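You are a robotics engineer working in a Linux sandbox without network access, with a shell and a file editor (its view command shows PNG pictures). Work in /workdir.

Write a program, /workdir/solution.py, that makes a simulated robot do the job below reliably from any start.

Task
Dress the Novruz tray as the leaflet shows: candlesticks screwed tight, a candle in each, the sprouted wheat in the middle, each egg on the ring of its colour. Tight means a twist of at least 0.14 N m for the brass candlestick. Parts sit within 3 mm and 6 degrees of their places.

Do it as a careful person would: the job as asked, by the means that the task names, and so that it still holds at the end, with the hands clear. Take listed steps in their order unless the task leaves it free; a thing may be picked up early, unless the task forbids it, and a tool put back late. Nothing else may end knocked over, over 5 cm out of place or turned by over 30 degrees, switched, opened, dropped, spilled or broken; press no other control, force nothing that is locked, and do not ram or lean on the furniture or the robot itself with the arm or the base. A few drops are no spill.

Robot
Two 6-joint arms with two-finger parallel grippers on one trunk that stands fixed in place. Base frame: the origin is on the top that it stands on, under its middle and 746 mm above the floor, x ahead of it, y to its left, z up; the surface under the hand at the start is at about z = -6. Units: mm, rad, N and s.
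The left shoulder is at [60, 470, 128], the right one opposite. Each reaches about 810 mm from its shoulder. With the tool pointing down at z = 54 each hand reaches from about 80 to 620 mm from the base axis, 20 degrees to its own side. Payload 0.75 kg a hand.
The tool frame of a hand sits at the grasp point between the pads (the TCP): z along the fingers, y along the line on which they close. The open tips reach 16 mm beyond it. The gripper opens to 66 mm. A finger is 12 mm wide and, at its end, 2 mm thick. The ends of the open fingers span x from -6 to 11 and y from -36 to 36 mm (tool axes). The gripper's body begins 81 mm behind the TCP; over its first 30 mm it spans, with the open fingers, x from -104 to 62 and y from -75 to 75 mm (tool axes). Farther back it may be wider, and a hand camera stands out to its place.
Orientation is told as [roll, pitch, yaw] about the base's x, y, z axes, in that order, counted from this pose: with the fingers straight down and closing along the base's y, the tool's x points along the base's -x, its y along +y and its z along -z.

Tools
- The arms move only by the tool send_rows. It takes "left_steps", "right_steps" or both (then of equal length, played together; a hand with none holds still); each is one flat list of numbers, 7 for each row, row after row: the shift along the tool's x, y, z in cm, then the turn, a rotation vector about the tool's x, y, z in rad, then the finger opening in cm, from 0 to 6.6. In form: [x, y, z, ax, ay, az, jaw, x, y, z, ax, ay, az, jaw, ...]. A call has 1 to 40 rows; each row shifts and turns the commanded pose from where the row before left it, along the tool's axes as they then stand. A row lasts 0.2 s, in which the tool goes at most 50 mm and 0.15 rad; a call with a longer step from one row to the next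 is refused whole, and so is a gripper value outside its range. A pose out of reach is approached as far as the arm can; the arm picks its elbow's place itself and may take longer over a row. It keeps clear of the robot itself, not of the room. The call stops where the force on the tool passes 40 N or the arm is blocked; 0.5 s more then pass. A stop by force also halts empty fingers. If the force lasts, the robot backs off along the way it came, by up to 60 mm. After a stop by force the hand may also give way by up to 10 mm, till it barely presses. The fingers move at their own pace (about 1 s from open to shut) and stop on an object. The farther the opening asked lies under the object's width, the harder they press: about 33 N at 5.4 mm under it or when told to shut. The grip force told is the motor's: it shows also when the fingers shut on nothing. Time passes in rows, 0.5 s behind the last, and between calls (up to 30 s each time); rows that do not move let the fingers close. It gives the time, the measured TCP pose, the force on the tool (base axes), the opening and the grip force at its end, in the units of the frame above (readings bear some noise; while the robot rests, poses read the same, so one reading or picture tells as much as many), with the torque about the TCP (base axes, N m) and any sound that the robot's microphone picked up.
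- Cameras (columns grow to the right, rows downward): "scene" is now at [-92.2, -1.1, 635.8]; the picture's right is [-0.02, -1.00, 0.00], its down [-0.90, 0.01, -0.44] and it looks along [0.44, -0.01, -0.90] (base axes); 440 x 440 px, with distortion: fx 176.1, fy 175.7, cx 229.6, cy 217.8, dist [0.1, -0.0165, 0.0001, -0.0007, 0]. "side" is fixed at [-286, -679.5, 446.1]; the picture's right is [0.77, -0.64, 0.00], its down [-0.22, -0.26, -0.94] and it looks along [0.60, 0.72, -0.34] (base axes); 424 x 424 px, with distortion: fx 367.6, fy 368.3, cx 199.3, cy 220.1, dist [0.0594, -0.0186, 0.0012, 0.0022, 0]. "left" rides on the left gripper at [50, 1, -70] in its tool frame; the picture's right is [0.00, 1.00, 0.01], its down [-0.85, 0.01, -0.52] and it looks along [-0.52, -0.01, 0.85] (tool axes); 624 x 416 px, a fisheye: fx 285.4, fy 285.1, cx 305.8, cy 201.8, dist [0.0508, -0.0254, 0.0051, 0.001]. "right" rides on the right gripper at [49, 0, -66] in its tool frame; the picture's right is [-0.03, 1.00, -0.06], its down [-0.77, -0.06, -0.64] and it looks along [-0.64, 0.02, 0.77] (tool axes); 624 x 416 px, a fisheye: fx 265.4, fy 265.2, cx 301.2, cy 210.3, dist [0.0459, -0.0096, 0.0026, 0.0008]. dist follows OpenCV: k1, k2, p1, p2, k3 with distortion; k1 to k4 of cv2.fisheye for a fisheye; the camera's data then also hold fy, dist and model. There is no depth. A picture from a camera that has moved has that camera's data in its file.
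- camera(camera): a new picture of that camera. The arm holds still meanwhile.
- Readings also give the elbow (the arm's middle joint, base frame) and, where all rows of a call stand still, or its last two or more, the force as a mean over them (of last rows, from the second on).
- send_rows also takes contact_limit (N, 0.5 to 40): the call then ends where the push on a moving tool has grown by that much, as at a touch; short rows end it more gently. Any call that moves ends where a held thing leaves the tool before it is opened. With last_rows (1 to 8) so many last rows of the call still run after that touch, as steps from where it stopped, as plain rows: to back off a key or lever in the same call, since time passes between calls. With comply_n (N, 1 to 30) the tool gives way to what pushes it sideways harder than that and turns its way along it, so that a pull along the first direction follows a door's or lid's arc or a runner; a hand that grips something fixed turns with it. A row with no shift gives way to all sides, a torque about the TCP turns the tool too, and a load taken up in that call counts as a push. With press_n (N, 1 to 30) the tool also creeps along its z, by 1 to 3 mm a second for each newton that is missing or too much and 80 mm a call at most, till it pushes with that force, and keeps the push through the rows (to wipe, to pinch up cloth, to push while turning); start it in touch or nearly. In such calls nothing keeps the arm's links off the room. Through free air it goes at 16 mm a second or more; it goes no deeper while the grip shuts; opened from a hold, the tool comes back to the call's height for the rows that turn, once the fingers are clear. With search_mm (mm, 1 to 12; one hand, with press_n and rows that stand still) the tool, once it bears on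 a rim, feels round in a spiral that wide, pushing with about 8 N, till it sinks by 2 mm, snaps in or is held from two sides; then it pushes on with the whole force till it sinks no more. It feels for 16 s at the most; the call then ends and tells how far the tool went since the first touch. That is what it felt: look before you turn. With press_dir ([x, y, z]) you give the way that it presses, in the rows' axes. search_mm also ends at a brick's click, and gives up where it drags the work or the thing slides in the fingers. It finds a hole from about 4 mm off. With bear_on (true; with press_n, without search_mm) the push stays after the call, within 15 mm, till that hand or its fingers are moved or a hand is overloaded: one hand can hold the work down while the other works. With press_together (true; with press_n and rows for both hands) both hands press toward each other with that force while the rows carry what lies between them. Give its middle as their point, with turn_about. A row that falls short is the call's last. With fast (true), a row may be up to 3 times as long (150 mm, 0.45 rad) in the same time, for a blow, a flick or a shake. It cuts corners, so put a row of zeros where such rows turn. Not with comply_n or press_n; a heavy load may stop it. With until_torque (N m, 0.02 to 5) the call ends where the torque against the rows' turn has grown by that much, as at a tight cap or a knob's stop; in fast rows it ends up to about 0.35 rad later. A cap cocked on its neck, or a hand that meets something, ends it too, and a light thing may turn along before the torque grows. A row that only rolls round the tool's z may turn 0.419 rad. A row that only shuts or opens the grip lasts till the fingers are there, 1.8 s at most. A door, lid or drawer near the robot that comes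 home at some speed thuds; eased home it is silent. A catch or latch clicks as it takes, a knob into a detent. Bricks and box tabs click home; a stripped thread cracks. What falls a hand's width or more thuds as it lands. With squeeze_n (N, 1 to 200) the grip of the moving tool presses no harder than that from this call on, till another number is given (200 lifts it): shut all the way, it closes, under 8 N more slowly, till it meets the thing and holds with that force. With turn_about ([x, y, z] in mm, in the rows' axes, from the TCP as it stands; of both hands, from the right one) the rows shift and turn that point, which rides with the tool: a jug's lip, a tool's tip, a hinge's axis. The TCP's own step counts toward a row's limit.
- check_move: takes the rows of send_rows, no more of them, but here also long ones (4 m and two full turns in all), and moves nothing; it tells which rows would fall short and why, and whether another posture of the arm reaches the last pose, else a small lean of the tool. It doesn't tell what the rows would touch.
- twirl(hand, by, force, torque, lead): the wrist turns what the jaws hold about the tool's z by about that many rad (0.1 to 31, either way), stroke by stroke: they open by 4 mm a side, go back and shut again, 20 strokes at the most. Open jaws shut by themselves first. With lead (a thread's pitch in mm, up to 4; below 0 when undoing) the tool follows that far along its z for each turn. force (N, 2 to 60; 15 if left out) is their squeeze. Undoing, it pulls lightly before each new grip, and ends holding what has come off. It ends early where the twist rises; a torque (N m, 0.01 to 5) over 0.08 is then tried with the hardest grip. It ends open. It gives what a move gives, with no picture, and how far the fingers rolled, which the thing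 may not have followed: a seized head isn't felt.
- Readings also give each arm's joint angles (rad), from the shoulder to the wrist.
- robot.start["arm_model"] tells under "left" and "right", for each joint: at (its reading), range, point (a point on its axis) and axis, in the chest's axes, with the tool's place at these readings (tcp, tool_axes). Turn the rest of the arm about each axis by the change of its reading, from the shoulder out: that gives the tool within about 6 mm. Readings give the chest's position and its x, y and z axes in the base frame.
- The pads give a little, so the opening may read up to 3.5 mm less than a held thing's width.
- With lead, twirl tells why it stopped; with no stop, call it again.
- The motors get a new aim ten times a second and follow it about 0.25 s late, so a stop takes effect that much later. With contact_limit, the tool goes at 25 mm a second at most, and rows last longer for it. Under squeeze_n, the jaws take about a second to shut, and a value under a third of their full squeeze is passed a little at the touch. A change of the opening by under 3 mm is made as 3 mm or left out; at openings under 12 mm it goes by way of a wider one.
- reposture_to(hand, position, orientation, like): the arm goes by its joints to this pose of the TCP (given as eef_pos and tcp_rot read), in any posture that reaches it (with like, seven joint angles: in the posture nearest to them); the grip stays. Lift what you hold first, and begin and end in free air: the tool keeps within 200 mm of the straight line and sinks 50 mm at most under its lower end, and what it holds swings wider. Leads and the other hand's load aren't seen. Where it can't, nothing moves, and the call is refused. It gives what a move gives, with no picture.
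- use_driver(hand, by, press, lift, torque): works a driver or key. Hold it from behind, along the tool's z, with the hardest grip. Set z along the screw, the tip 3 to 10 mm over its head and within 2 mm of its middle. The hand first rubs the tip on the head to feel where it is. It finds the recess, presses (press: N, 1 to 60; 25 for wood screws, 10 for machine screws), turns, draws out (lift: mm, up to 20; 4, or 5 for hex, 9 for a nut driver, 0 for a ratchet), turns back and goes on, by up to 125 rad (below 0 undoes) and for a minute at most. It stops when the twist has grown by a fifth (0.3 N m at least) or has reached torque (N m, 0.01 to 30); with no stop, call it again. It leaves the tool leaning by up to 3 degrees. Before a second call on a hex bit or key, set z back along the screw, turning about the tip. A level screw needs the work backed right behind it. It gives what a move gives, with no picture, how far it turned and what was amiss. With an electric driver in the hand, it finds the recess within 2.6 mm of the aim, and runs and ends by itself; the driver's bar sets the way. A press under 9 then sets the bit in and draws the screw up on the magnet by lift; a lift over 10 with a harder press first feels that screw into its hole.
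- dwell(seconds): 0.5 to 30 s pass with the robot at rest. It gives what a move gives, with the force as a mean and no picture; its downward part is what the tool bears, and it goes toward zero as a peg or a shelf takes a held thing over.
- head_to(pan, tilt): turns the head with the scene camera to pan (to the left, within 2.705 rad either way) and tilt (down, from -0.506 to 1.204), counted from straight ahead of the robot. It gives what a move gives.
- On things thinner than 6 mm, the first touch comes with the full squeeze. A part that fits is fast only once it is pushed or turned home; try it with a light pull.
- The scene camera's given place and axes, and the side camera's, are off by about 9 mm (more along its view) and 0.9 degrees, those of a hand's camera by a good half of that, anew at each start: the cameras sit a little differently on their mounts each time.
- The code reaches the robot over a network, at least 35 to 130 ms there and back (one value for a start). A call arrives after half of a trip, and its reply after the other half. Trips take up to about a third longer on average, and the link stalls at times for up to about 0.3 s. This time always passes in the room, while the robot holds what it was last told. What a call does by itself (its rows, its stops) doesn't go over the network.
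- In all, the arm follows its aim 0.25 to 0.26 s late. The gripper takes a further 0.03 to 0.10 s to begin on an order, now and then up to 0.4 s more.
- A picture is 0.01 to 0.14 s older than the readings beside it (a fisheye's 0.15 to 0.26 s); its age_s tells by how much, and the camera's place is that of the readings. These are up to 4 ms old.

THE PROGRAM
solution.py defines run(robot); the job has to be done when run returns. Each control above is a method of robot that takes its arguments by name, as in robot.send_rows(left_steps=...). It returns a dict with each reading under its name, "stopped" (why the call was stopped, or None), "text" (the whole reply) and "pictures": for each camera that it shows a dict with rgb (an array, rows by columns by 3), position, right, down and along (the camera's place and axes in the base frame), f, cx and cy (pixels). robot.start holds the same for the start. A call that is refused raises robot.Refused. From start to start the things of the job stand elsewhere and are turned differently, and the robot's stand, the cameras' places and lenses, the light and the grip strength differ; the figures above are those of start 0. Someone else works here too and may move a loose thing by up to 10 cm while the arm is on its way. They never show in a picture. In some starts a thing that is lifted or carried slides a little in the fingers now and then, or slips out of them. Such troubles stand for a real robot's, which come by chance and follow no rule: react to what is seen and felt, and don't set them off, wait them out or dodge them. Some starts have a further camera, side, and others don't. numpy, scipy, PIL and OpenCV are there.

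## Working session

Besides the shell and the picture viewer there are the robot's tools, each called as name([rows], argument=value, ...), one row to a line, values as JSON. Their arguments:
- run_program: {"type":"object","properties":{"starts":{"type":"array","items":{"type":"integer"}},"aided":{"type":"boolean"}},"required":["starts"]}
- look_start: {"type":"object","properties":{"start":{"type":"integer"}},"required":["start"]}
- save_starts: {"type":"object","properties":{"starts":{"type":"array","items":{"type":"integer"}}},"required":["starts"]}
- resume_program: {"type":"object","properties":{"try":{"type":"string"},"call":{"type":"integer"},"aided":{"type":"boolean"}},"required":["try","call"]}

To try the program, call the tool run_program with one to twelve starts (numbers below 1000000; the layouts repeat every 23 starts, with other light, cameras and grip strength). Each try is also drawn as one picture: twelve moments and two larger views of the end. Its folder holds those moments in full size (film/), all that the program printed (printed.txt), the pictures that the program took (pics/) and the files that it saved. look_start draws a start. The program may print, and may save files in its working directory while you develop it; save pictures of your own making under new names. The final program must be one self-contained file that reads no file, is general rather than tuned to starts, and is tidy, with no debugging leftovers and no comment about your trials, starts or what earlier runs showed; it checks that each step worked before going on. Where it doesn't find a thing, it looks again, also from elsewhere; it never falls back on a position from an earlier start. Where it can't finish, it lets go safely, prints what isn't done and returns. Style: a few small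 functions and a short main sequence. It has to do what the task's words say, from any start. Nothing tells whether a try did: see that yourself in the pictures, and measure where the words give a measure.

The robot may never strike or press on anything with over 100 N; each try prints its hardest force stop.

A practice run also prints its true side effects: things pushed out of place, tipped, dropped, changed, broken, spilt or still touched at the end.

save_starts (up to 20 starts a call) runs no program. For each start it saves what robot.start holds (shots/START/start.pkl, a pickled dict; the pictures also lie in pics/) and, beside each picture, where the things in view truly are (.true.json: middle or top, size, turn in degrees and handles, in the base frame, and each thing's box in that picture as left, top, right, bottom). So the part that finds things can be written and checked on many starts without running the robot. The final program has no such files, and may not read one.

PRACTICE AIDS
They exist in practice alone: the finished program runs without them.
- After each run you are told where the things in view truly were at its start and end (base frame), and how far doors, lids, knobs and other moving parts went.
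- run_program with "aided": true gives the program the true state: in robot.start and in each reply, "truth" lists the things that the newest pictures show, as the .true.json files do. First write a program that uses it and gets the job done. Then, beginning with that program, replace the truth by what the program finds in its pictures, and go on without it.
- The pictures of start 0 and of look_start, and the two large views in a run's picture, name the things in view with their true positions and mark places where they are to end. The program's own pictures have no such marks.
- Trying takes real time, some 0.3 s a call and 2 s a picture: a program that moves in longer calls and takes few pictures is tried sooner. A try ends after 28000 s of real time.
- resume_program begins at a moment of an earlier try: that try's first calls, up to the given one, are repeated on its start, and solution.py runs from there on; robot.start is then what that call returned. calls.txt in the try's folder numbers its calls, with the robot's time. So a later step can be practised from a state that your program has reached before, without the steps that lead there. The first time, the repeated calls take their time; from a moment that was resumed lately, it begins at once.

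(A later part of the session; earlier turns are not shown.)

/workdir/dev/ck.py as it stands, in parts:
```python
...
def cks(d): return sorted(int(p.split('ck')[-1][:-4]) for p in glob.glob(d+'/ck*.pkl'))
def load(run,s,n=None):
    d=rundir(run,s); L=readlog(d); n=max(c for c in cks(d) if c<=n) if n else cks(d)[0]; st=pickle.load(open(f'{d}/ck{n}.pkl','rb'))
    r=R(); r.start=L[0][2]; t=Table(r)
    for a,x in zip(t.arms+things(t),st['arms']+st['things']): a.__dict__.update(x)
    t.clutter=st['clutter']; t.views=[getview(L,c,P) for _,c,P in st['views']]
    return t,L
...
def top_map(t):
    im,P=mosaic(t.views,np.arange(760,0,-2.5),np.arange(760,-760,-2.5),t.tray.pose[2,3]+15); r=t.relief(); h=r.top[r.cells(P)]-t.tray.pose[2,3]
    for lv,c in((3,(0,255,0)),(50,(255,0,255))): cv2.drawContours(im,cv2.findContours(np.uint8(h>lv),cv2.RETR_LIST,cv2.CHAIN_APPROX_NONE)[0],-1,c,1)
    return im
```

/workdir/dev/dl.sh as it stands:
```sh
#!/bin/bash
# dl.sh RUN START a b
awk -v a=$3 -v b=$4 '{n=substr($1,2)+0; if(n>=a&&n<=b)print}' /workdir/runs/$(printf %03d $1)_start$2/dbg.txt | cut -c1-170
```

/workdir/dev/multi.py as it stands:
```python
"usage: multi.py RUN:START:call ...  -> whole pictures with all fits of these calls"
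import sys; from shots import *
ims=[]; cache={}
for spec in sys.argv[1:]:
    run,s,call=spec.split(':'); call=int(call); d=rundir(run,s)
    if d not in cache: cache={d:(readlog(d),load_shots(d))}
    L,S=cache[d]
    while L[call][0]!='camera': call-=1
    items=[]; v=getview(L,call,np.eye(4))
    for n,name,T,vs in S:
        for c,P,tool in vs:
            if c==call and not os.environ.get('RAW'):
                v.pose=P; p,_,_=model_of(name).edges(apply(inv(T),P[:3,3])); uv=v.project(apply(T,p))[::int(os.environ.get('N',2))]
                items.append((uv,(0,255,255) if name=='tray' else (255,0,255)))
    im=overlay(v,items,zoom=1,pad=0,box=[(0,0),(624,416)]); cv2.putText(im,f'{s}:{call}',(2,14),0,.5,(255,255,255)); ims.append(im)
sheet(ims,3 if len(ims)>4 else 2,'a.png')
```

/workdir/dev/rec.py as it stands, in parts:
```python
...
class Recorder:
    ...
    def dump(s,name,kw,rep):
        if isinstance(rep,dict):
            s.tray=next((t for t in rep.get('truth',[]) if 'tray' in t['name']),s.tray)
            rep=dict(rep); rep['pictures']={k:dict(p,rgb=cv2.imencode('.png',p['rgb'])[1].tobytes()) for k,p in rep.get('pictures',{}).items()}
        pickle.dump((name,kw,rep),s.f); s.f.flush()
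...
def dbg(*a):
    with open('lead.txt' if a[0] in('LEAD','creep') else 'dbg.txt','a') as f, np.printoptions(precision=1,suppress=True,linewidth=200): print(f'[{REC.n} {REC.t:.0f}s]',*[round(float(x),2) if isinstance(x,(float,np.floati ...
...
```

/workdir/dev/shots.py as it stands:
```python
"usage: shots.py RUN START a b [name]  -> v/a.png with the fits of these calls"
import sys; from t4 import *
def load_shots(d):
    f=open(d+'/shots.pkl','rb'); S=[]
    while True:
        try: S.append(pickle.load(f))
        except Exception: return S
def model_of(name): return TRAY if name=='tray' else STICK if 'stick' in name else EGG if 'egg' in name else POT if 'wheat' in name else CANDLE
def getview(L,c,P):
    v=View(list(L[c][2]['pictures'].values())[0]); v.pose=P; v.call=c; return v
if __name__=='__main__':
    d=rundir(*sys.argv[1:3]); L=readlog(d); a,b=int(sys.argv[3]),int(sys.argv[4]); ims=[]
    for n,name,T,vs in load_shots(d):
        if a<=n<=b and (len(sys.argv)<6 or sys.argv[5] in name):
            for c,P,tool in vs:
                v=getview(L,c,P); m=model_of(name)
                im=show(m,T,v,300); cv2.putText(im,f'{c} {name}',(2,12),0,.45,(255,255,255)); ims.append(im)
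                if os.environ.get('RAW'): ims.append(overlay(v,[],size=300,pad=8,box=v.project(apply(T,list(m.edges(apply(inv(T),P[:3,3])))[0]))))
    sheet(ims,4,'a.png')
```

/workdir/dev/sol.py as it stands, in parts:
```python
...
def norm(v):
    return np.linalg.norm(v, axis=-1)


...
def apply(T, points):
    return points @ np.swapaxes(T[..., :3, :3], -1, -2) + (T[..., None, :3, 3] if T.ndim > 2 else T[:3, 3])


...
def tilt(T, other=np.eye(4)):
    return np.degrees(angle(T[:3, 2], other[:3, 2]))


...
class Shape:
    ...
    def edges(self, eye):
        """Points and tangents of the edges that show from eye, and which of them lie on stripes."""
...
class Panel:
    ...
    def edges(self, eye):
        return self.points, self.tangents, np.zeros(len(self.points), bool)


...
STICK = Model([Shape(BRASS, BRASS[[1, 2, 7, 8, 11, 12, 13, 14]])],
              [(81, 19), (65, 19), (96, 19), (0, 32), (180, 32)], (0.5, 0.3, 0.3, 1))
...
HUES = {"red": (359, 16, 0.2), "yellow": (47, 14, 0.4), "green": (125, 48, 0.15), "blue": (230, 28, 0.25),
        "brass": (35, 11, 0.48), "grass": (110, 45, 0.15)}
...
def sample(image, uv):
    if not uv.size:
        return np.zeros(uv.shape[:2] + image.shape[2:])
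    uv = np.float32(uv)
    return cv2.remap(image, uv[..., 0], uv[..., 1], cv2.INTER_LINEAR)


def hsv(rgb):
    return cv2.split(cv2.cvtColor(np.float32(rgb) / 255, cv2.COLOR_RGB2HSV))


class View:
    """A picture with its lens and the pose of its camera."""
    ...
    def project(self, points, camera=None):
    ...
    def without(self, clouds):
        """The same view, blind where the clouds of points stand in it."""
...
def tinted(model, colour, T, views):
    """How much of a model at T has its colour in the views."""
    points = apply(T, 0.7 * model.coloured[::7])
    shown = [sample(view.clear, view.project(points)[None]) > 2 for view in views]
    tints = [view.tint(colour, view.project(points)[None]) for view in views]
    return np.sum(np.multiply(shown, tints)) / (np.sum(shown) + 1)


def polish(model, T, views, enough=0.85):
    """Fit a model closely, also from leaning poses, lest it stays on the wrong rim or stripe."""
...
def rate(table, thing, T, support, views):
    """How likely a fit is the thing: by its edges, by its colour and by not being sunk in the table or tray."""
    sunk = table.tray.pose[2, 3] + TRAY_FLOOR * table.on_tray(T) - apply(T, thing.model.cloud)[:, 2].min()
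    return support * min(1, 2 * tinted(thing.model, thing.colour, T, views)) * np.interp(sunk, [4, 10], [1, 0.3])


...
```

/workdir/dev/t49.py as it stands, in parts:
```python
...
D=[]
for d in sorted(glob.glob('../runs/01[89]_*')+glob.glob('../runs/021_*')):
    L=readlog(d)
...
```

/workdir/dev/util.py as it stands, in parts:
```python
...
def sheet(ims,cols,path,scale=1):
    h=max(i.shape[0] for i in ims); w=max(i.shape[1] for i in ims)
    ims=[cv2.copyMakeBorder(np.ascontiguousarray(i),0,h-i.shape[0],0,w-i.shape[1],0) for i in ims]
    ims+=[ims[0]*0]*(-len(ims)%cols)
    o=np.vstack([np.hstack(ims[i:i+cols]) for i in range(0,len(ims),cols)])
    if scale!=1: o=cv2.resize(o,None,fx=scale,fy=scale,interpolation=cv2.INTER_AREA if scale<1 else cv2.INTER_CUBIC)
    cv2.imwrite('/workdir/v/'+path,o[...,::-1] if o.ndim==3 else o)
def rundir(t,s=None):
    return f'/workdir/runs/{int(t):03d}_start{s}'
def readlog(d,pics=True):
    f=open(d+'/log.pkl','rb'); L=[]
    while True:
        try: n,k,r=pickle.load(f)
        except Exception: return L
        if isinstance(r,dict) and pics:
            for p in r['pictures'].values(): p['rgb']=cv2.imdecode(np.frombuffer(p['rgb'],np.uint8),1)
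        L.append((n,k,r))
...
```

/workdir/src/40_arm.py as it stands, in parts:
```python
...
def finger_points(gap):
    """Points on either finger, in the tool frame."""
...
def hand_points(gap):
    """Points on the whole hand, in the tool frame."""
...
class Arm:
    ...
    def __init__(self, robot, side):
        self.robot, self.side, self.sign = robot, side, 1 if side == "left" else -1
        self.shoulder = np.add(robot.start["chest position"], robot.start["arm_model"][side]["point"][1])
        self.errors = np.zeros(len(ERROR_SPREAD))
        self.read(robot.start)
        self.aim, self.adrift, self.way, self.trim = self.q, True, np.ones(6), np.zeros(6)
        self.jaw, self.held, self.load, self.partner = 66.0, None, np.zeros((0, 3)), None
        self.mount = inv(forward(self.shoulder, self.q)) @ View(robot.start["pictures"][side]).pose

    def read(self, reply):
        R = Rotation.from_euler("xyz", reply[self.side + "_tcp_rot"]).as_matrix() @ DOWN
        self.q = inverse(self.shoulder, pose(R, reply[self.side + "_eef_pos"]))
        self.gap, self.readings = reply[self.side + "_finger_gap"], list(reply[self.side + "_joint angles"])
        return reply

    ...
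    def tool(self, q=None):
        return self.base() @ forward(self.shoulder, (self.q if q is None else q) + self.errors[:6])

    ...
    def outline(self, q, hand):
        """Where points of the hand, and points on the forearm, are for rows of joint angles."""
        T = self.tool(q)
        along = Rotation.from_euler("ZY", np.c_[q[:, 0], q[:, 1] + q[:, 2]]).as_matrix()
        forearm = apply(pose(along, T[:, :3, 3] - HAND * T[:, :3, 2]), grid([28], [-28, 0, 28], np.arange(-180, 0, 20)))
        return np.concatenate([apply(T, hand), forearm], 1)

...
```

```bash
cd /workdir/dev; cat > near.py <<'E'
"near.py RUN START name a b: nearest arm point to a thing's true centre"
from ck import *
np.set_printoptions(precision=1,suppress=True,linewidth=200)
run,s,name,a,b=sys.argv[1:6]; t,L=load(run,s,int(a)); c=None
for n in range(int(a),int(b)+1):
    r=L[n][2]; x=[x for x in r['truth'] if name in x['name']]
    if x and c is None: c=np.array(x[0]['centre'])
    if L[n][0]=='send_rows' and c is not None:
        arm=t.arms['right_steps' in L[n][1]]; arm.read(r); hp=hand_points(arm.gap); P=arm.outline(arm.q[None],hp)[0]; d=norm(P-c); k=d.argmin()
        print(n,arm.side,len(list(L[n][1].values())[0])//7,arm.tool()[:3,3],'gap',arm.gap,'d %.1f'%d[k],hp[k] if k<len(hp) else 'forearm',P[k],x and x[0]['centre'])
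E
python3 near.py 24 74 "green dyed" 499 510; ./dl.sh 24 74 495 511 | cut -c1-140; grep "survey green" ../runs/024_start74/dbg.txt; python3 multi.py 24:74:501 24:74:507 24:72:529 24:72:531 24:72:538 24:72:540; python3 - <<'E'
from ck import *
sheet([top_map(load(24,s,n)[0]) for s,n in((74,499),(72,529),(76,80))],1,'b.png',1.3)
E
```

```text
500 left 17 [166.7 221.8  46.9] gap 58.7 d 49.5 [-13.1  29.4 -15. ] [153.6 252.8  58.1] [179.0, 275.0, 22.0]
502 left 5 [163.9 220.9  37.3] gap 58.7 d 44.2 [-16.9  29.4 -26. ] [156.8 258.4  56.4] [179.0, 275.0, 22.0]
503 left 3 [160.5 221.8  35.9] gap 58.7 d 44.5 [-16.9  29.4 -26. ] [154.  259.3  55.3] [179.0, 275.0, 22.0]
504 left 5 [160.8 220.4  25.6] gap 58.7 d 36.9 [-21.   29.4 -38. ] [161.  265.2  52.7] [179.0, 275.0, 22.0]
505 left 4 [159.6 221.7  18.3] gap 58.7 d 31.8 [-21.   29.4 -38. ] [159.5 266.4  45.5] [179.0, 275.0, 22.0]
506 left 3 [159.8 223.7  17.5] gap 58.7 d 31.0 [-21.   29.4 -38. ] [159.6 268.2  45.2] [179.0, 275.0, 22.0]
507 left 3 [159.1 224.8  16.8] gap 45.6 d 27.6 [-21.   22.8 -38. ] [164.3 265.7  43.4] [179.0, 276.0, 22.0]
508 left 5 [155.7 228.8  54. ] gap 45.6 d 55.8 [-13.1  22.8 -15. ] [148.7 256.1  65. ] [48.0, 268.0, 15.0]
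510 left 19 [173.6  94.   59.1] gap 45.6 d 121.5 [ 30.  75. -81.] [117.2 190.5  83.6] [-489.0, -741.0, -725.0]
[495 957s] travel 1.3
[497 961s] travel 0.0
[499 964s] inspect blue egg [156.5 220.8  12.9] 84.13 0.9 <err 0.8 1.0 0.6 tilt 84>
[499 964s] plan blue egg left lean -54.0 pick 2.13 total 2.69 to 0 0.0
[499 964s] travel 3.97
[501 970s] hover [-0.2 -0.2 -0.3] 0.57 0.83 <err 0.6 0.8 0.3 tilt 84>
[502 972s] settle [ 2.  -0.2 -0.4] [ 1.4 -1.3  0.2  2.  -8.6 -2.6]
[503 973s] settle [-1.5  0.8 -1.7] [-2.2  5.7  1.7  0.7  0.8  0.7]
[504 974s] settle [ 0.7 -1.9  0.7] [-1.1  3.7 -6.8 -2.6  3.5 11.5]
[505 976s] settle [ 0.6 -1.4  0.4] [ 0.2  2.  -2.9 -5.1  0.   5.7]
[506 977s] settle [ 0.7  0.8 -0.5] [-0.4  1.6 -2.8 10.3  0.5 -7. ]
[507 979s] grip 0 45.6
[509 981s] held [ 0.4  0.2 -0.8] 0.61 0.73 tilt 82.82 <err 0.9 0.7 0.2 tilt 84>
[509 981s] carry 0.53 [-1.7  0.4  2.   1.2  1.  -2.2]
[509 981s] travel 4.83
[511 986s] held [ 0.1  0.  -0.3] 2.02 0.63 tilt 2.4 <err -0.2 -0.0 0.4 tilt 2>
[511 986s] tray [-1.   0.7 -1. ] 0.8
[511 986s]   rel [-3.9 -0.8 23. ] <true -2.8 -0.3 21.8 tilt 2>
[67 94s] survey green egg [([171.0, 277.0, 19.0], 0.88), ([411.0, -338.0, 35.0], 0.38), ([171.0, 277.0, 20.0], 0.35)] <err -2.6 0.0 -2.0 tilt 85>Traceback (most recent call last):
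  File "<stdin>", line 2, in <module>
  File "/workdir/dev/ck.py", line 8, in load
    d=rundir(run,s); L=readlog(d); n=max(c for c in cks(d) if c<=n) if n else cks(d)[0]; st=pickle.load(open(f'{d}/ck{n}.pkl','rb'))
                                     ~~~^^^^^^^^^^^^^^^^^^^^^^^^^^^
ValueError: max() iterable argument is empty
```

View /workdir/v/a.png

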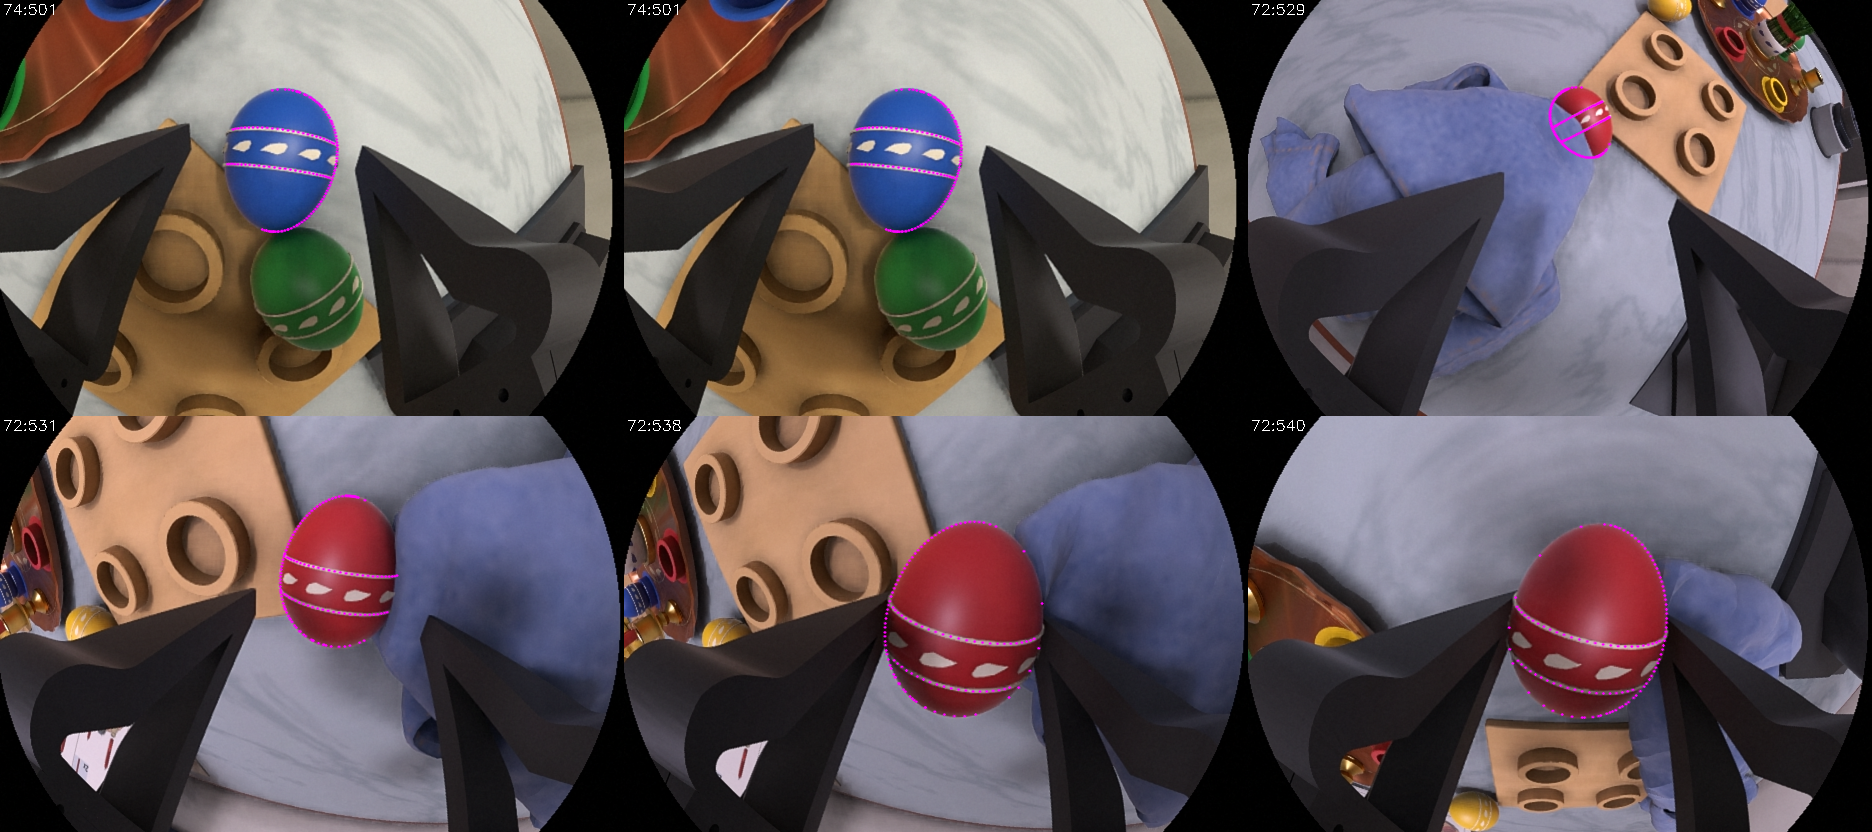

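View /workdir/v/b.png

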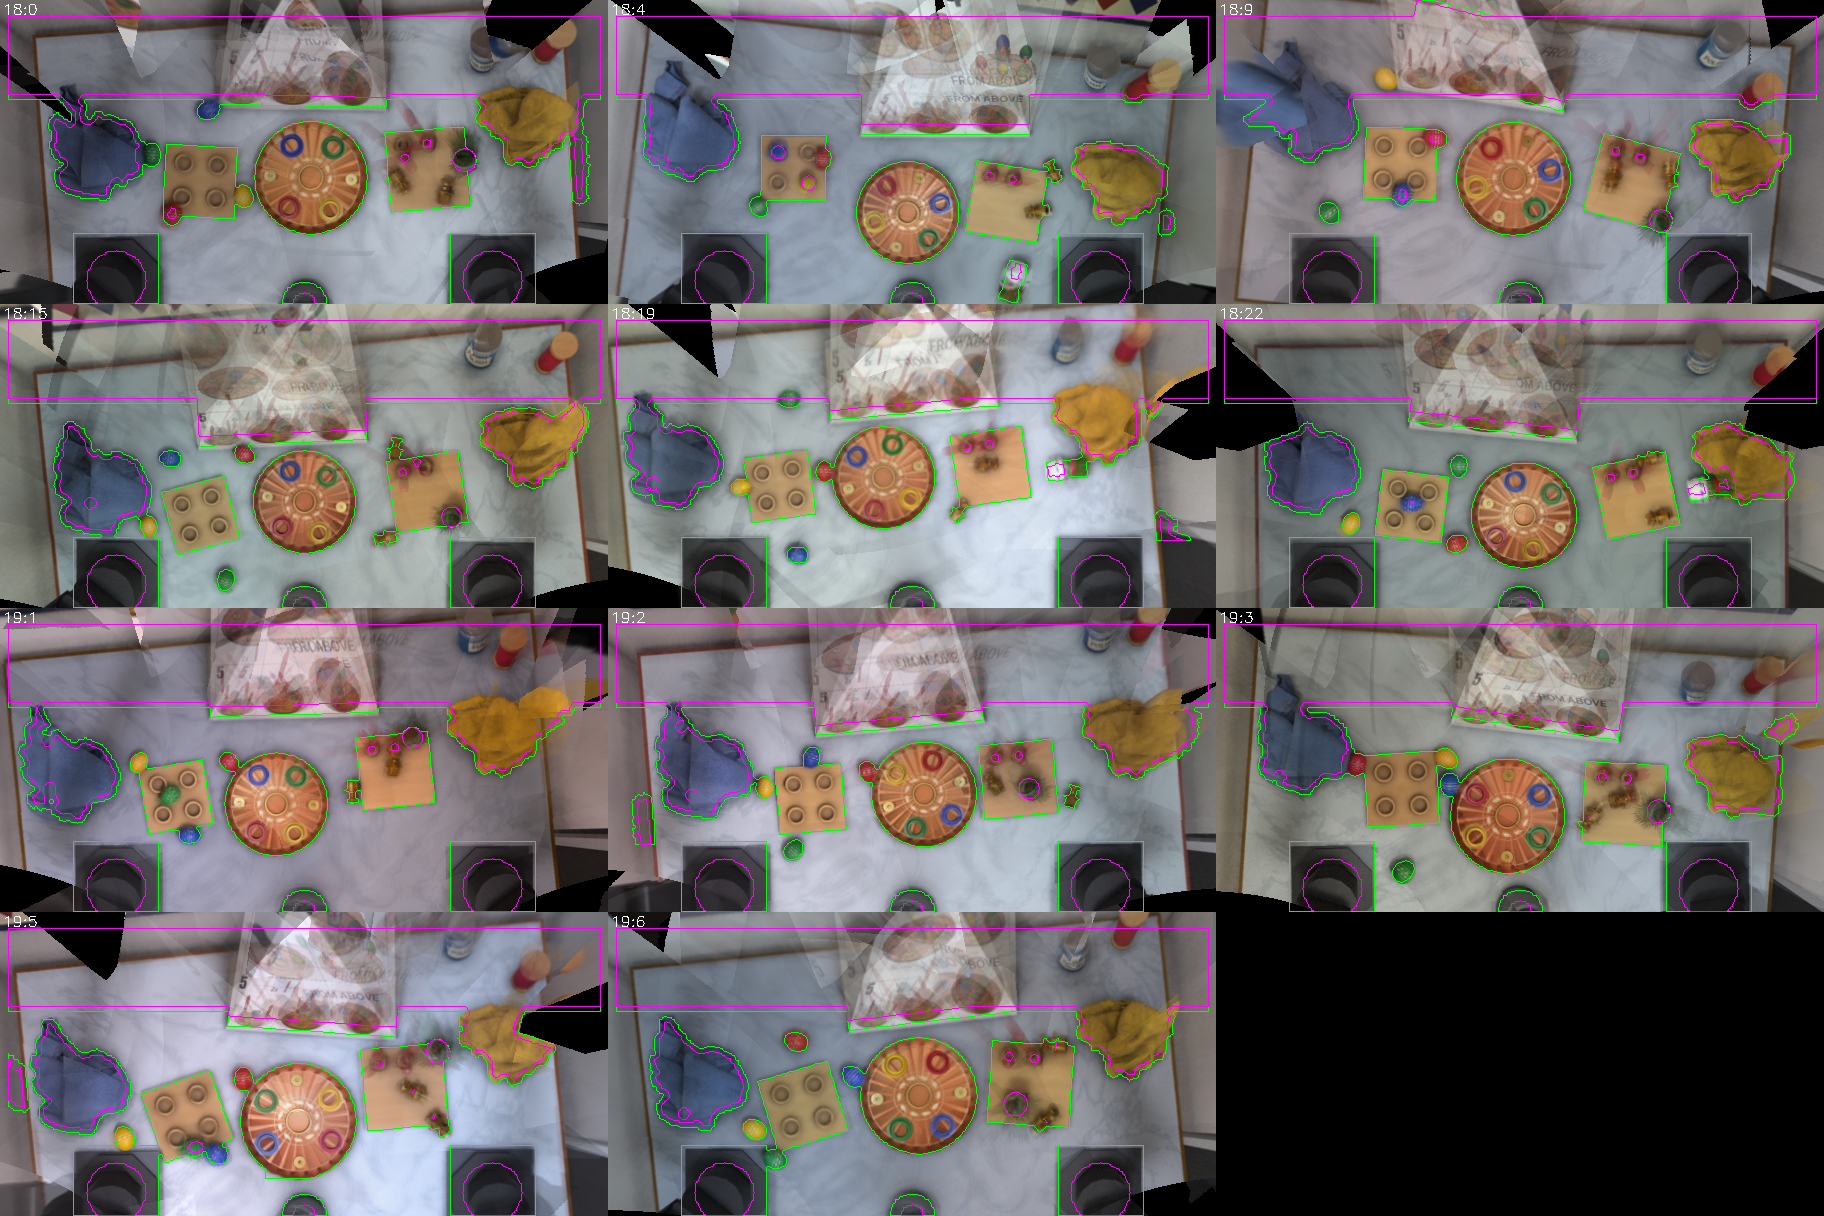

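```bash
cd /workdir/dev; cat > t69.py <<'E'
"picks next to clutter"
from ck import *
import re
np.set_printoptions(precision=0,suppress=True,linewidth=200)
ims=[]
for d in sorted(glob.glob('../runs/01[89]_*')+glob.glob('../runs/02[0124]_*')):
    if not cks(d): continue
    L=readlog(d,False); st=pickle.load(open(f'{d}/ck{cks(d)[0]}.pkl','rb')); C=st['clutter']; C=C[C[:,0]<505]
    H={int(l[1:].split()[0]) for l in open(d+'/dbg.txt') if '] hover' in l}
    for n,name,T,vs in load_shots(d):
        if n in H and len(vs)==1:
            dist=norm((C-T[:3,3])[:,:2]).min()
            if dist<model_of(name).parts[0].top+8:
                c=[np.array(t['centre']) for l in L[n:n+25] for t in l[2]['truth'] if ('jeans' if T[1,3]>0 else 'shirt') in t['name']]
                print(d[-11:],n,name,T[:3,3],round(dist),c and c[-1]-c[0])
                im=cv2.imdecode(np.frombuffer(list(L[n][2]['pictures'].values())[0]['rgb'],np.uint8),1)[:300,130:490].copy(); cv2.putText(im,f'{d[-11:]} {n}',(2,12),0,.5,(255,0,0)); ims.append(im)
sheet(ims,5,'a.png')
E
python3 t69.py; grep -v "travel\|settle" ../runs/024_start76/dbg.txt | sed -n 17,60p | cut -c1-200
```

```text
/018_start0 432 green egg [375. 382.  16.] 32 [ 0. -2. -2.]
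[36 56s] leaflet 0.91 [608.   42.3 262.1]
[65 95s] egg stand 0.84 [322.8 354.2   3.6]
[65 95s] candle board 0.59 [ 267.7 -203.3    3.6]
[65 95s] leaflet 0.71 <?>
[65 95s] survey green egg [([207.0, 442.0, 12.0], 0.82), ([206.0, 438.0, 18.0], 0.46), ([344.0, -299.0, 39.0], 0.32)] <err -4.8 0.9 -2.6 tilt 101>
[65 95s] survey blue egg [([233.0, 251.0, 14.0], 0.81), ([233.0, 251.0, 14.0], 0.35), ([353.0, 139.0, 27.0], 0.21)] <err -1.1 1.8 -1.3 tilt 101>
[65 95s] survey red egg [([420.0, 300.0, 13.0], 0.89), ([415.0, 299.0, 17.0], 0.4), ([222.0, 134.0, 30.0], 0.39)] <err -1.5 1.5 -3.5 tilt 102>
[65 95s] survey yellow egg [([365.0, 388.0, 30.0], 0.59), ([365.0, 388.0, 30.0], 0.57), ([172.0, -247.0, 19.0], 0.28)] <err -2.9 1.3 -1.8 tilt 0>
[65 95s] survey sprouted wheat [([340.0, -298.0, 48.0], 0.66), ([209.0, 441.0, 42.0], 0.33), ([336.0, -283.0, 22.0], 0.17)] <err 4.7 -2.7 -2.6 tilt 0>
[65 95s] survey candle [([296.0, -229.0, 59.0], 0.94), ([332.0, -162.0, 61.0], 0.67), ([197.0, 157.0, 12.0], 0.27)] <err 2.6 -1.8 -3.6 tilt 0>
[65 95s] survey candle [([332.0, -162.0, 61.0], 0.67), ([197.0, 157.0, 12.0], 0.27), ([198.0, 162.0, 11.0], 0.25)] <err 1.9 -2.3 -2.0 tilt 0>
[65 95s] survey candlestick [([271.0, -187.0, 18.0], 0.6), ([486.0, 73.0, 26.0], 0.36), ([153.0, -251.0, 9.0], 0.26)] <err 3.0 -1.7 -4.7 tilt 80>
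[65 95s] survey candlestick [([486.0, 73.0, 26.0], 0.36), ([153.0, -251.0, 9.0], 0.26), ([238.0, 43.0, 23.0], 0.21)] <err 217.5 258.2 3.1 tilt 80>
[71 135s] inspect candlestick [482.4  71.9  29.8] 164.29 0.45 <err 214.0 256.7 6.7 tilt 80>
[75 146s] inspect candlestick [486.   81.   26.7] 178.01 0.42 <err 217.6 265.8 3.6 tilt 80>
[79 156s] inspect candlestick [487.4  80.4  24.2] 165.72 0.43 <err 219.0 265.3 1.1 tilt 80>
[83 168s] inspect candlestick [506.2 105.9  13.6] 104.56 0.45 <err 237.8 290.8 -9.5 tilt 80>
[87 176s] inspect candlestick [486.2  77.9  24.7] 11.43 0.43 <err 217.8 262.7 1.6 tilt 80>
[91 184s] inspect candlestick [487.5  76.7  27.5] 11.53 0.43 <err 219.1 261.6 4.4 tilt 80>
[96 202s] inspect candlestick [ 252.8 -181.1   32.5] 37.11 0.39 <err -15.6 3.8 9.4 tilt 80>
[100 212s] inspect candlestick [ 264.5 -180.3   20.4] 8.19 0.35 <err -4.0 4.5 -2.7 tilt 80>
[104 224s] inspect candlestick [ 159.8 -250.7   15. ] 92.95 0.61 <err 8.3 -3.5 -0.1 tilt 81>
[108 236s] inspect candlestick [219.5  38.3  28.2] 0.67 0.16 <err -48.9 223.2 5.1 tilt 80>
[142 284s] egg stand 0.84 [323.1 354.    3.6]
[142 284s] candle board 0.58 [ 267.1 -202.7    3.6]
[148 308s] inspect candlestick [486.7  85.8  25.7] 174.17 0.35 <err 218.3 270.6 2.5 tilt 80>
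[153 317s] inspect candlestick [485.6  87.2  22.4] 169.02 0.45 <err 217.2 272.1 -0.7 tilt 80>
[158 325s] inspect candlestick [493.1  88.4  22.3] 23.17 0.49 <err 224.7 273.3 -0.8 tilt 80>
[158 325s] CK
[163 343s] inspect candlestick [ 271.4 -186.1   24.4] 80.95 0.62 <err 3.0 -1.2 1.3 tilt 80>
[163 343s] plan candlestick right lean 108.0 pick 0.1 total 3.35 to [100.   80.   14.6] 81.0
[166 351s] hover [ 0.5  0.  -2.1] 0.46 0.66 <err 3.5 -1.1 -0.9 tilt 80>
[171 358s] grip 0 27.3
[173 360s] held [-0.1  0.8  0.5] 1.71 0.64 tilt 81.89 <err 3.4 -2.0 0.1 tilt 82>
[173 360s] carry 0.44 [1.4 0.8 1.2 0.4 0.9 1.8]
[176 367s] held [-0.7 -0.2  1. ] 1.74 0.59 tilt 82.65 <err -1.8 -2.2 -2.0 tilt 81>
[176 367s]   rel [ 3.5 -2.7 21.3] <true 5.2 -0.4 22.6 tilt 81>
[179 370s] held [ 0.1  0.  -0.2] 0.16 0.62 tilt 81.22 <err -2.1 -2.0 -1.3 tilt 80>
[179 370s]   rel [ 0.2 -0.5 10.3] <true 2.2 1.6 11.6 tilt 80>
[187 380s]   last <true 2.2 2.6 0.6 tilt 79>
[189 383s] grip 40.43 40.2
[190 385s] CK
[193 393s] find_tray [-0.3 -0.   0. ] [0.87, 0.86]
[197 398s] inspect candlestick [95.8 72.6 14.5] 81.61 0.77 <err -0.0 -1.8 0.4 tilt 81>Traceback (most recent call last):
  File "/workdir/dev/t69.py", line 12, in <module>
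    dist=norm((C-T[:3,3])[:,:2]).min()
    return umr_minimum(a, axis, None, out, keepdims, initial, where)
ValueError: zero-size array to reduction operation minimum which has no identity
```

View /workdir/v/a.png

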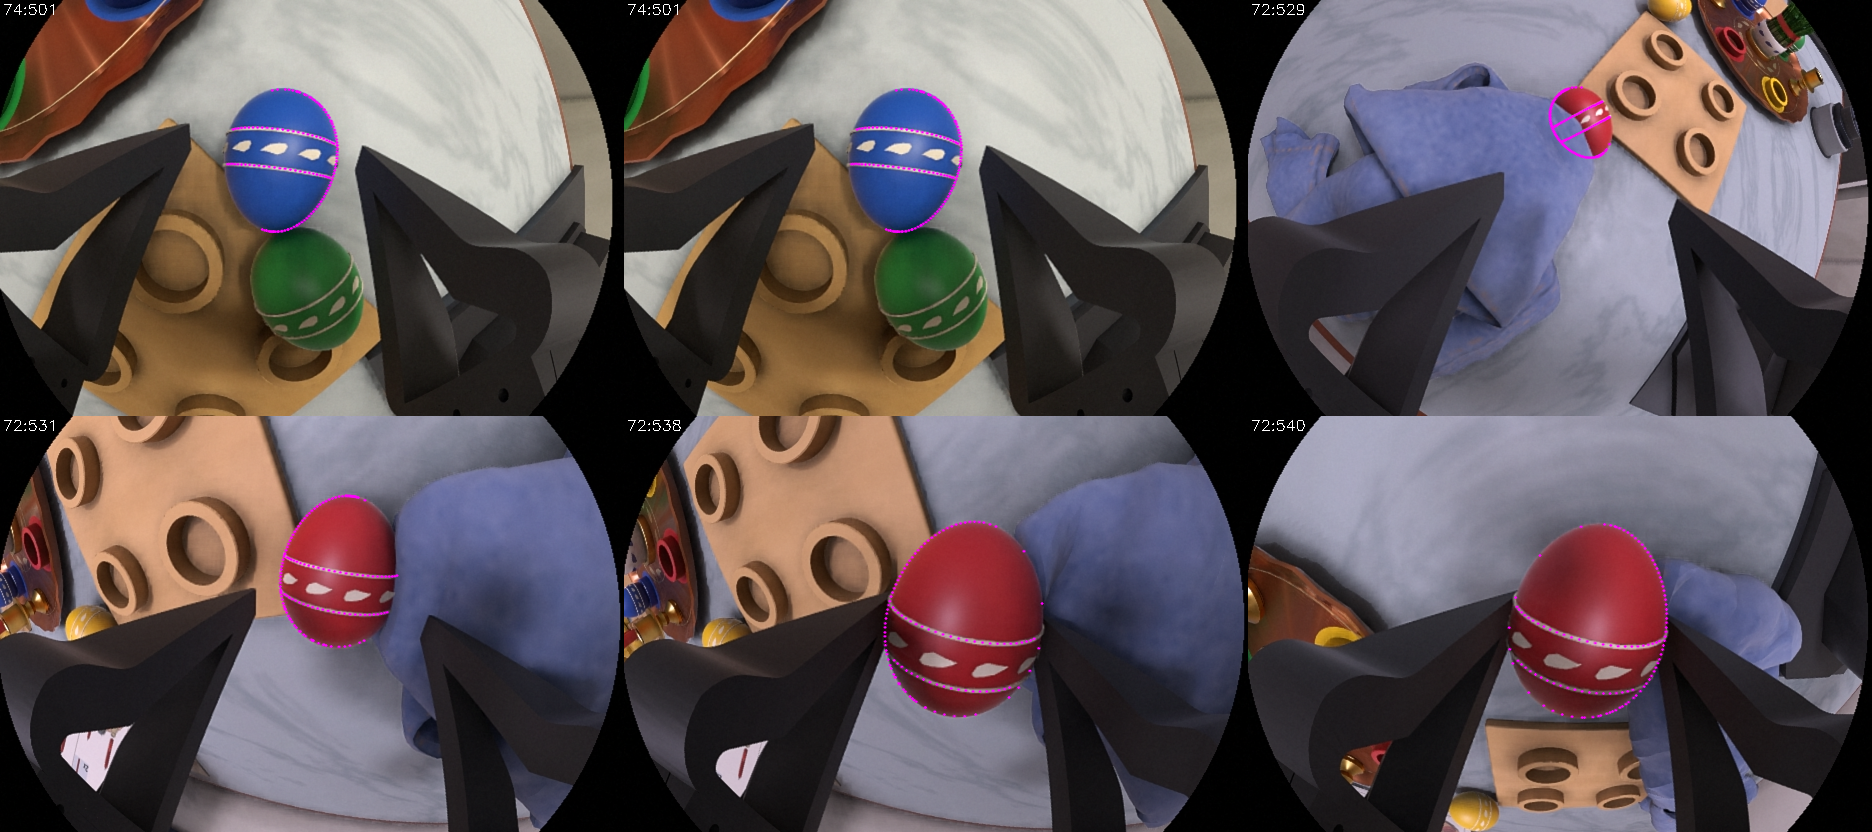

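```bash
cd /workdir/dev; sed -i 's/\[:,:2\]).min()/[:,:2]).min(initial=999)/; s/a.png/b.png/' t69.py; python3 t69.py; python3 - <<'E'
from ck import *
d=rundir(24,76); L=readlog(d); ims=[]
for n,name,T,vs in load_shots(d):
    if n in(96,104,158):
        for c,P,tool in vs:
            v=getview(L,c,P); im=v.lens['rgb'].copy()
            for u in v.project(apply(T,list(STICK.edges(apply(inv(T),P[:3,3])))[0]))[::3]: cv2.circle(im,tuple(int(x) for x in u),1,(255,0,255),-1)
            ims.append(im)
sheet(ims[:5]+[top_map(load(24,76)[0])],3,'a.png')
E
```

```text
/018_start0 432 green egg [375. 382.  16.] 32 [ 0. -2. -2.]
018_start22 268 sprouted wheat [ 302. -468.   19.] 37 [0. 1. 1.]
/019_start2 570 yellow egg [314. 370.  18.] 24 [ 0. -1. -1.]
/019_start3 512 red egg [368. 409.  19.] 25 [-1. -2. -2.]
/019_start5 412 sprouted wheat [ 411. -331.   51.] 60 [0. 0. 0.]Traceback (most recent call last):
  File "/workdir/dev/t69.py", line 10, in <module>
    for n,name,T,vs in load_shots(d):
                       ~~~~~~~~~~^^^
  File "/workdir/dev/shots.py", line 4, in load_shots
    f=open(d+'/shots.pkl','rb'); S=[]
FileNotFoundError: [Errno 2] No such file or directory: '../runs/020_start14/shots.pkl'
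```

```bash
cd /workdir/dev; sed -i "s/if not cks(d): continue/if not cks(d) or not os.path.exists(d+'\/shots.pkl'): continue/" t69.py; python3 t69.py
```

```text
/018_start0 432 green egg [375. 382.  16.] 32 [ 0. -2. -2.]
018_start22 268 sprouted wheat [ 302. -468.   19.] 37 [0. 1. 1.]
/019_start2 570 yellow egg [314. 370.  18.] 24 [ 0. -1. -1.]
/019_start3 512 red egg [368. 409.  19.] 25 [-1. -2. -2.]
/019_start5 412 sprouted wheat [ 411. -331.   51.] 60 [0. 0. 0.]
021_start14 676 blue egg [378. 345.  18.] 24 [-1. -1. -1.]
021_start21 354 green egg [338. 507.  20.] 25 [ 1. -1. -4.]
022_start46 354 green egg [375. 382.  14.] 25 [-1. -5. -3.]
022_start65 292 sprouted wheat [ 348. -386.   21.] 53 [0. 0. 0.]
022_start68 270 sprouted wheat [ 301. -468.   20.] 28 [0. 1. 0.]
024_start71 588 yellow egg [312. 370.  15.] 23 [0. 0. 0.]
024_start72 531 red egg [369. 409.  20.] 24 [-108.  -88.  -14.]
024_start74 291 sprouted wheat [ 409. -331.   53.] 51 [0. 0. 0.]
024_start84 510 yellow egg [204. 389.  18.] 29 [0. 0. 0.]
```

View /workdir/v/a.png

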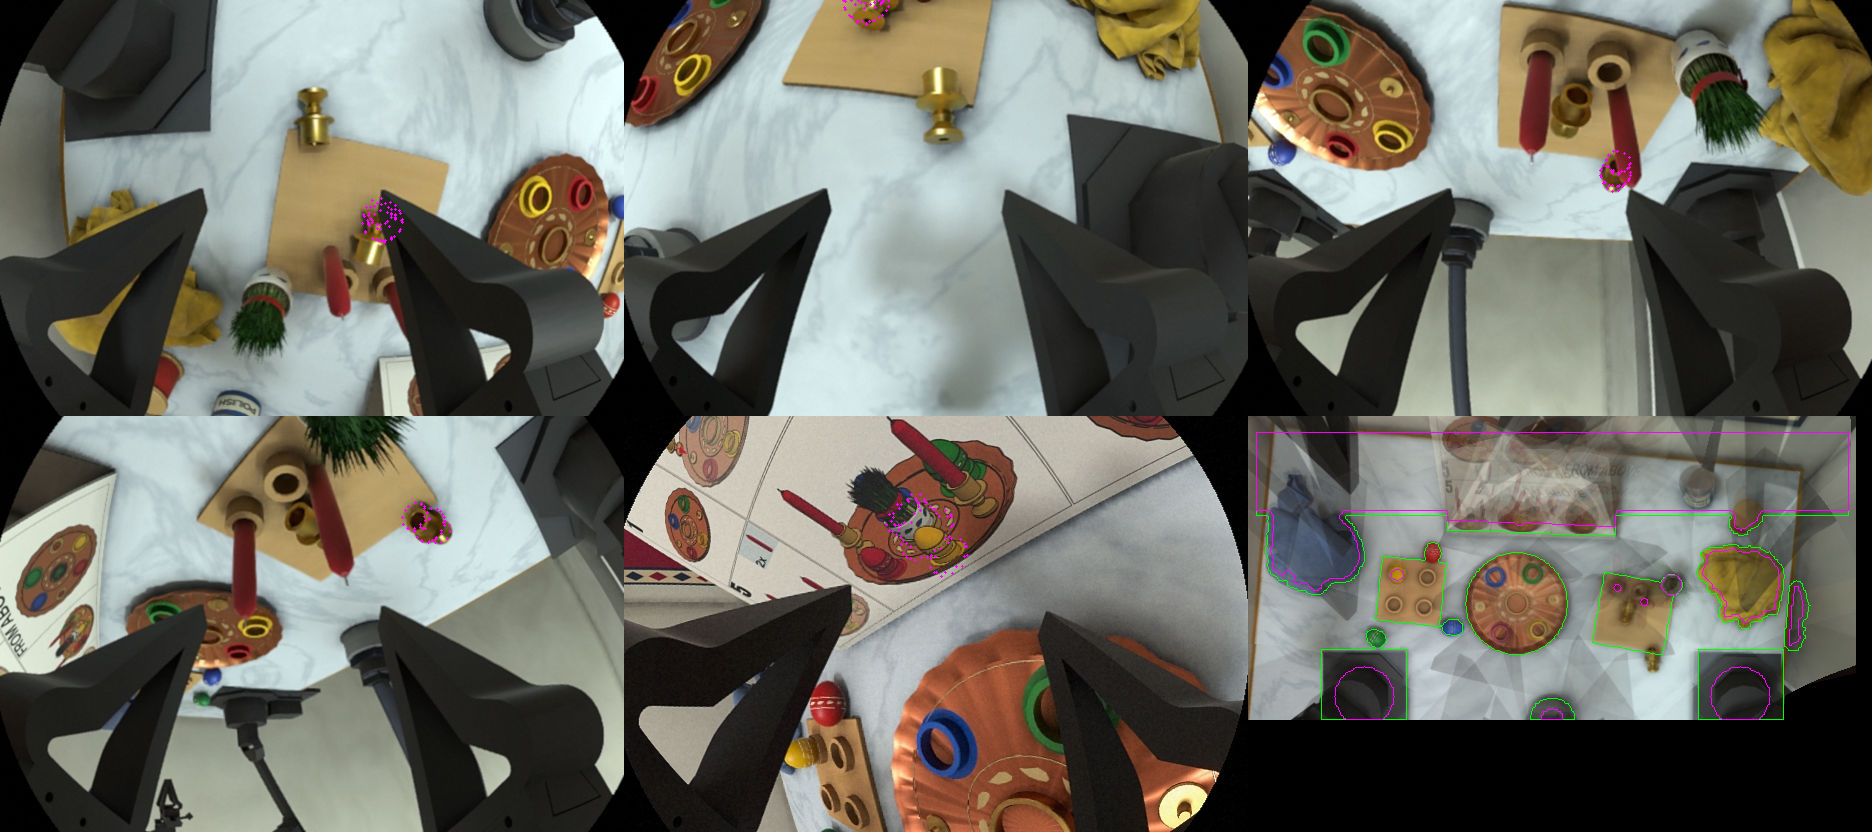

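```bash
cd /workdir/dev; cat > t70.py <<'E'
from ck import *
np.set_printoptions(precision=2,suppress=True,linewidth=200)
t,L=load(24,76); d=rundir(24,76); th=t.sticks[1]
n,name,T,vs=[s for s in load_shots(d) if s[0]==96][0]; V=[getview(L,c,P).without([apply(tool,f) for f in finger_points(66)]) for c,P,tool in vs]
T0=[s for s in load_shots(d) if s[0]==104][0][2]; T,s=polish(STICK,T0,V); print(T[:3,3],tilt(T),s,tinted(STICK,'brass',T,V),rate(t,th,T,s,V))
R={}
for d in sorted(glob.glob('../runs/019_*')+glob.glob('../runs/02[124]_*')):
    L=readlog(d,False); good={int(l[1:].split()[0]) for l in open(d+'/dbg.txt') if '] inspect' in l and '<err' in l and max(abs(float(x)) for x in l.split('<err')[1].split()[:3])<9}
    for n,name,T,vs in load_shots(d):
        if n in good and len(vs)==2 and name!='tray':
            key=(name,d[-11:],L[n][1]['camera'][0])
            if len(R.get(key,[]))>=4: continue
            for c,P,tool in vs:
                p=list(L[c][2]['pictures'].values())[0]; v=View(dict(p,rgb=cv2.imdecode(np.frombuffer(p['rgb'],np.uint8),1))); v.pose=P; m=model_of(name)
                col={'candlestick':'brass','candle':'red','sprouted wheat':'grass'}.get(name,name.split()[0])
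                h,s,_=hsv(sample(v.rgb,v.project(apply(T,0.7*m.coloured[::7]))[None])); R.setdefault(key,[]).append([np.median((h-HUES[col][0]+540)%360-180)+HUES[col][0],np.median(s),tinted(m,col,T,[v])])
pickle.dump(R,open('/tmp/hues.pkl','wb'))
for name in sorted({k[0] for k in R}):
    A=np.array([np.mean(v,0) for k,v in R.items() if k[0]==name]); print(name,len(A),*[np.percentile(a,[0,5,50,95,100]) for a in A.T])
print([(k[1:],np.mean(v,0)) for k,v in R.items() if k[0]=='candlestick' and np.mean(v,0)[2]<.5])
E
time python3 t70.py
```

```text
[ 159.11 -251.28   11.6 ] 94.46652105606007 0.24520255863539445 0.2553809434636828 0.12013490735056227
blue egg 43 [218.38 220.91 226.05 229.75 230.59] [0.59 0.66 0.71 0.75 0.76] [0.76 0.81 0.86 0.91 0.92]
candle 46 [350.67 352.11 360.   366.1  370.33] [0.69 0.71 0.77 0.85 0.9 ] [0.73 0.9  0.97 0.99 0.99]
candlestick 61 [27.08 28.51 33.66 38.31 39.75] [0.64 0.65 0.79 0.91 0.94] [0.56 0.58 0.78 0.92 0.93]
green egg 51 [118.26 123.35 132.6  138.87 140.17] [0.54 0.57 0.64 0.68 0.7 ] [0.82 0.84 0.89 0.93 0.94]
red egg 40 [349.23 352.17 359.24 366.16 381.74] [0.59 0.68 0.76 0.81 0.82] [0.74 0.8  0.92 0.95 0.96]
sprouted wheat 36 [ 74.59  90.78  97.61 102.34 104.2 ] [0.62 0.63 0.71 0.79 0.8 ] [0.61 0.67 0.76 0.81 0.82]
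yellow egg 49 [36.02 38.36 44.48 49.44 52.13] [0.75 0.77 0.85 0.92 0.98] [0.57 0.72 0.85 0.94 0.94]
[]
real	0m20.098s
user	0m20.847s
sys	0m1.439s
```

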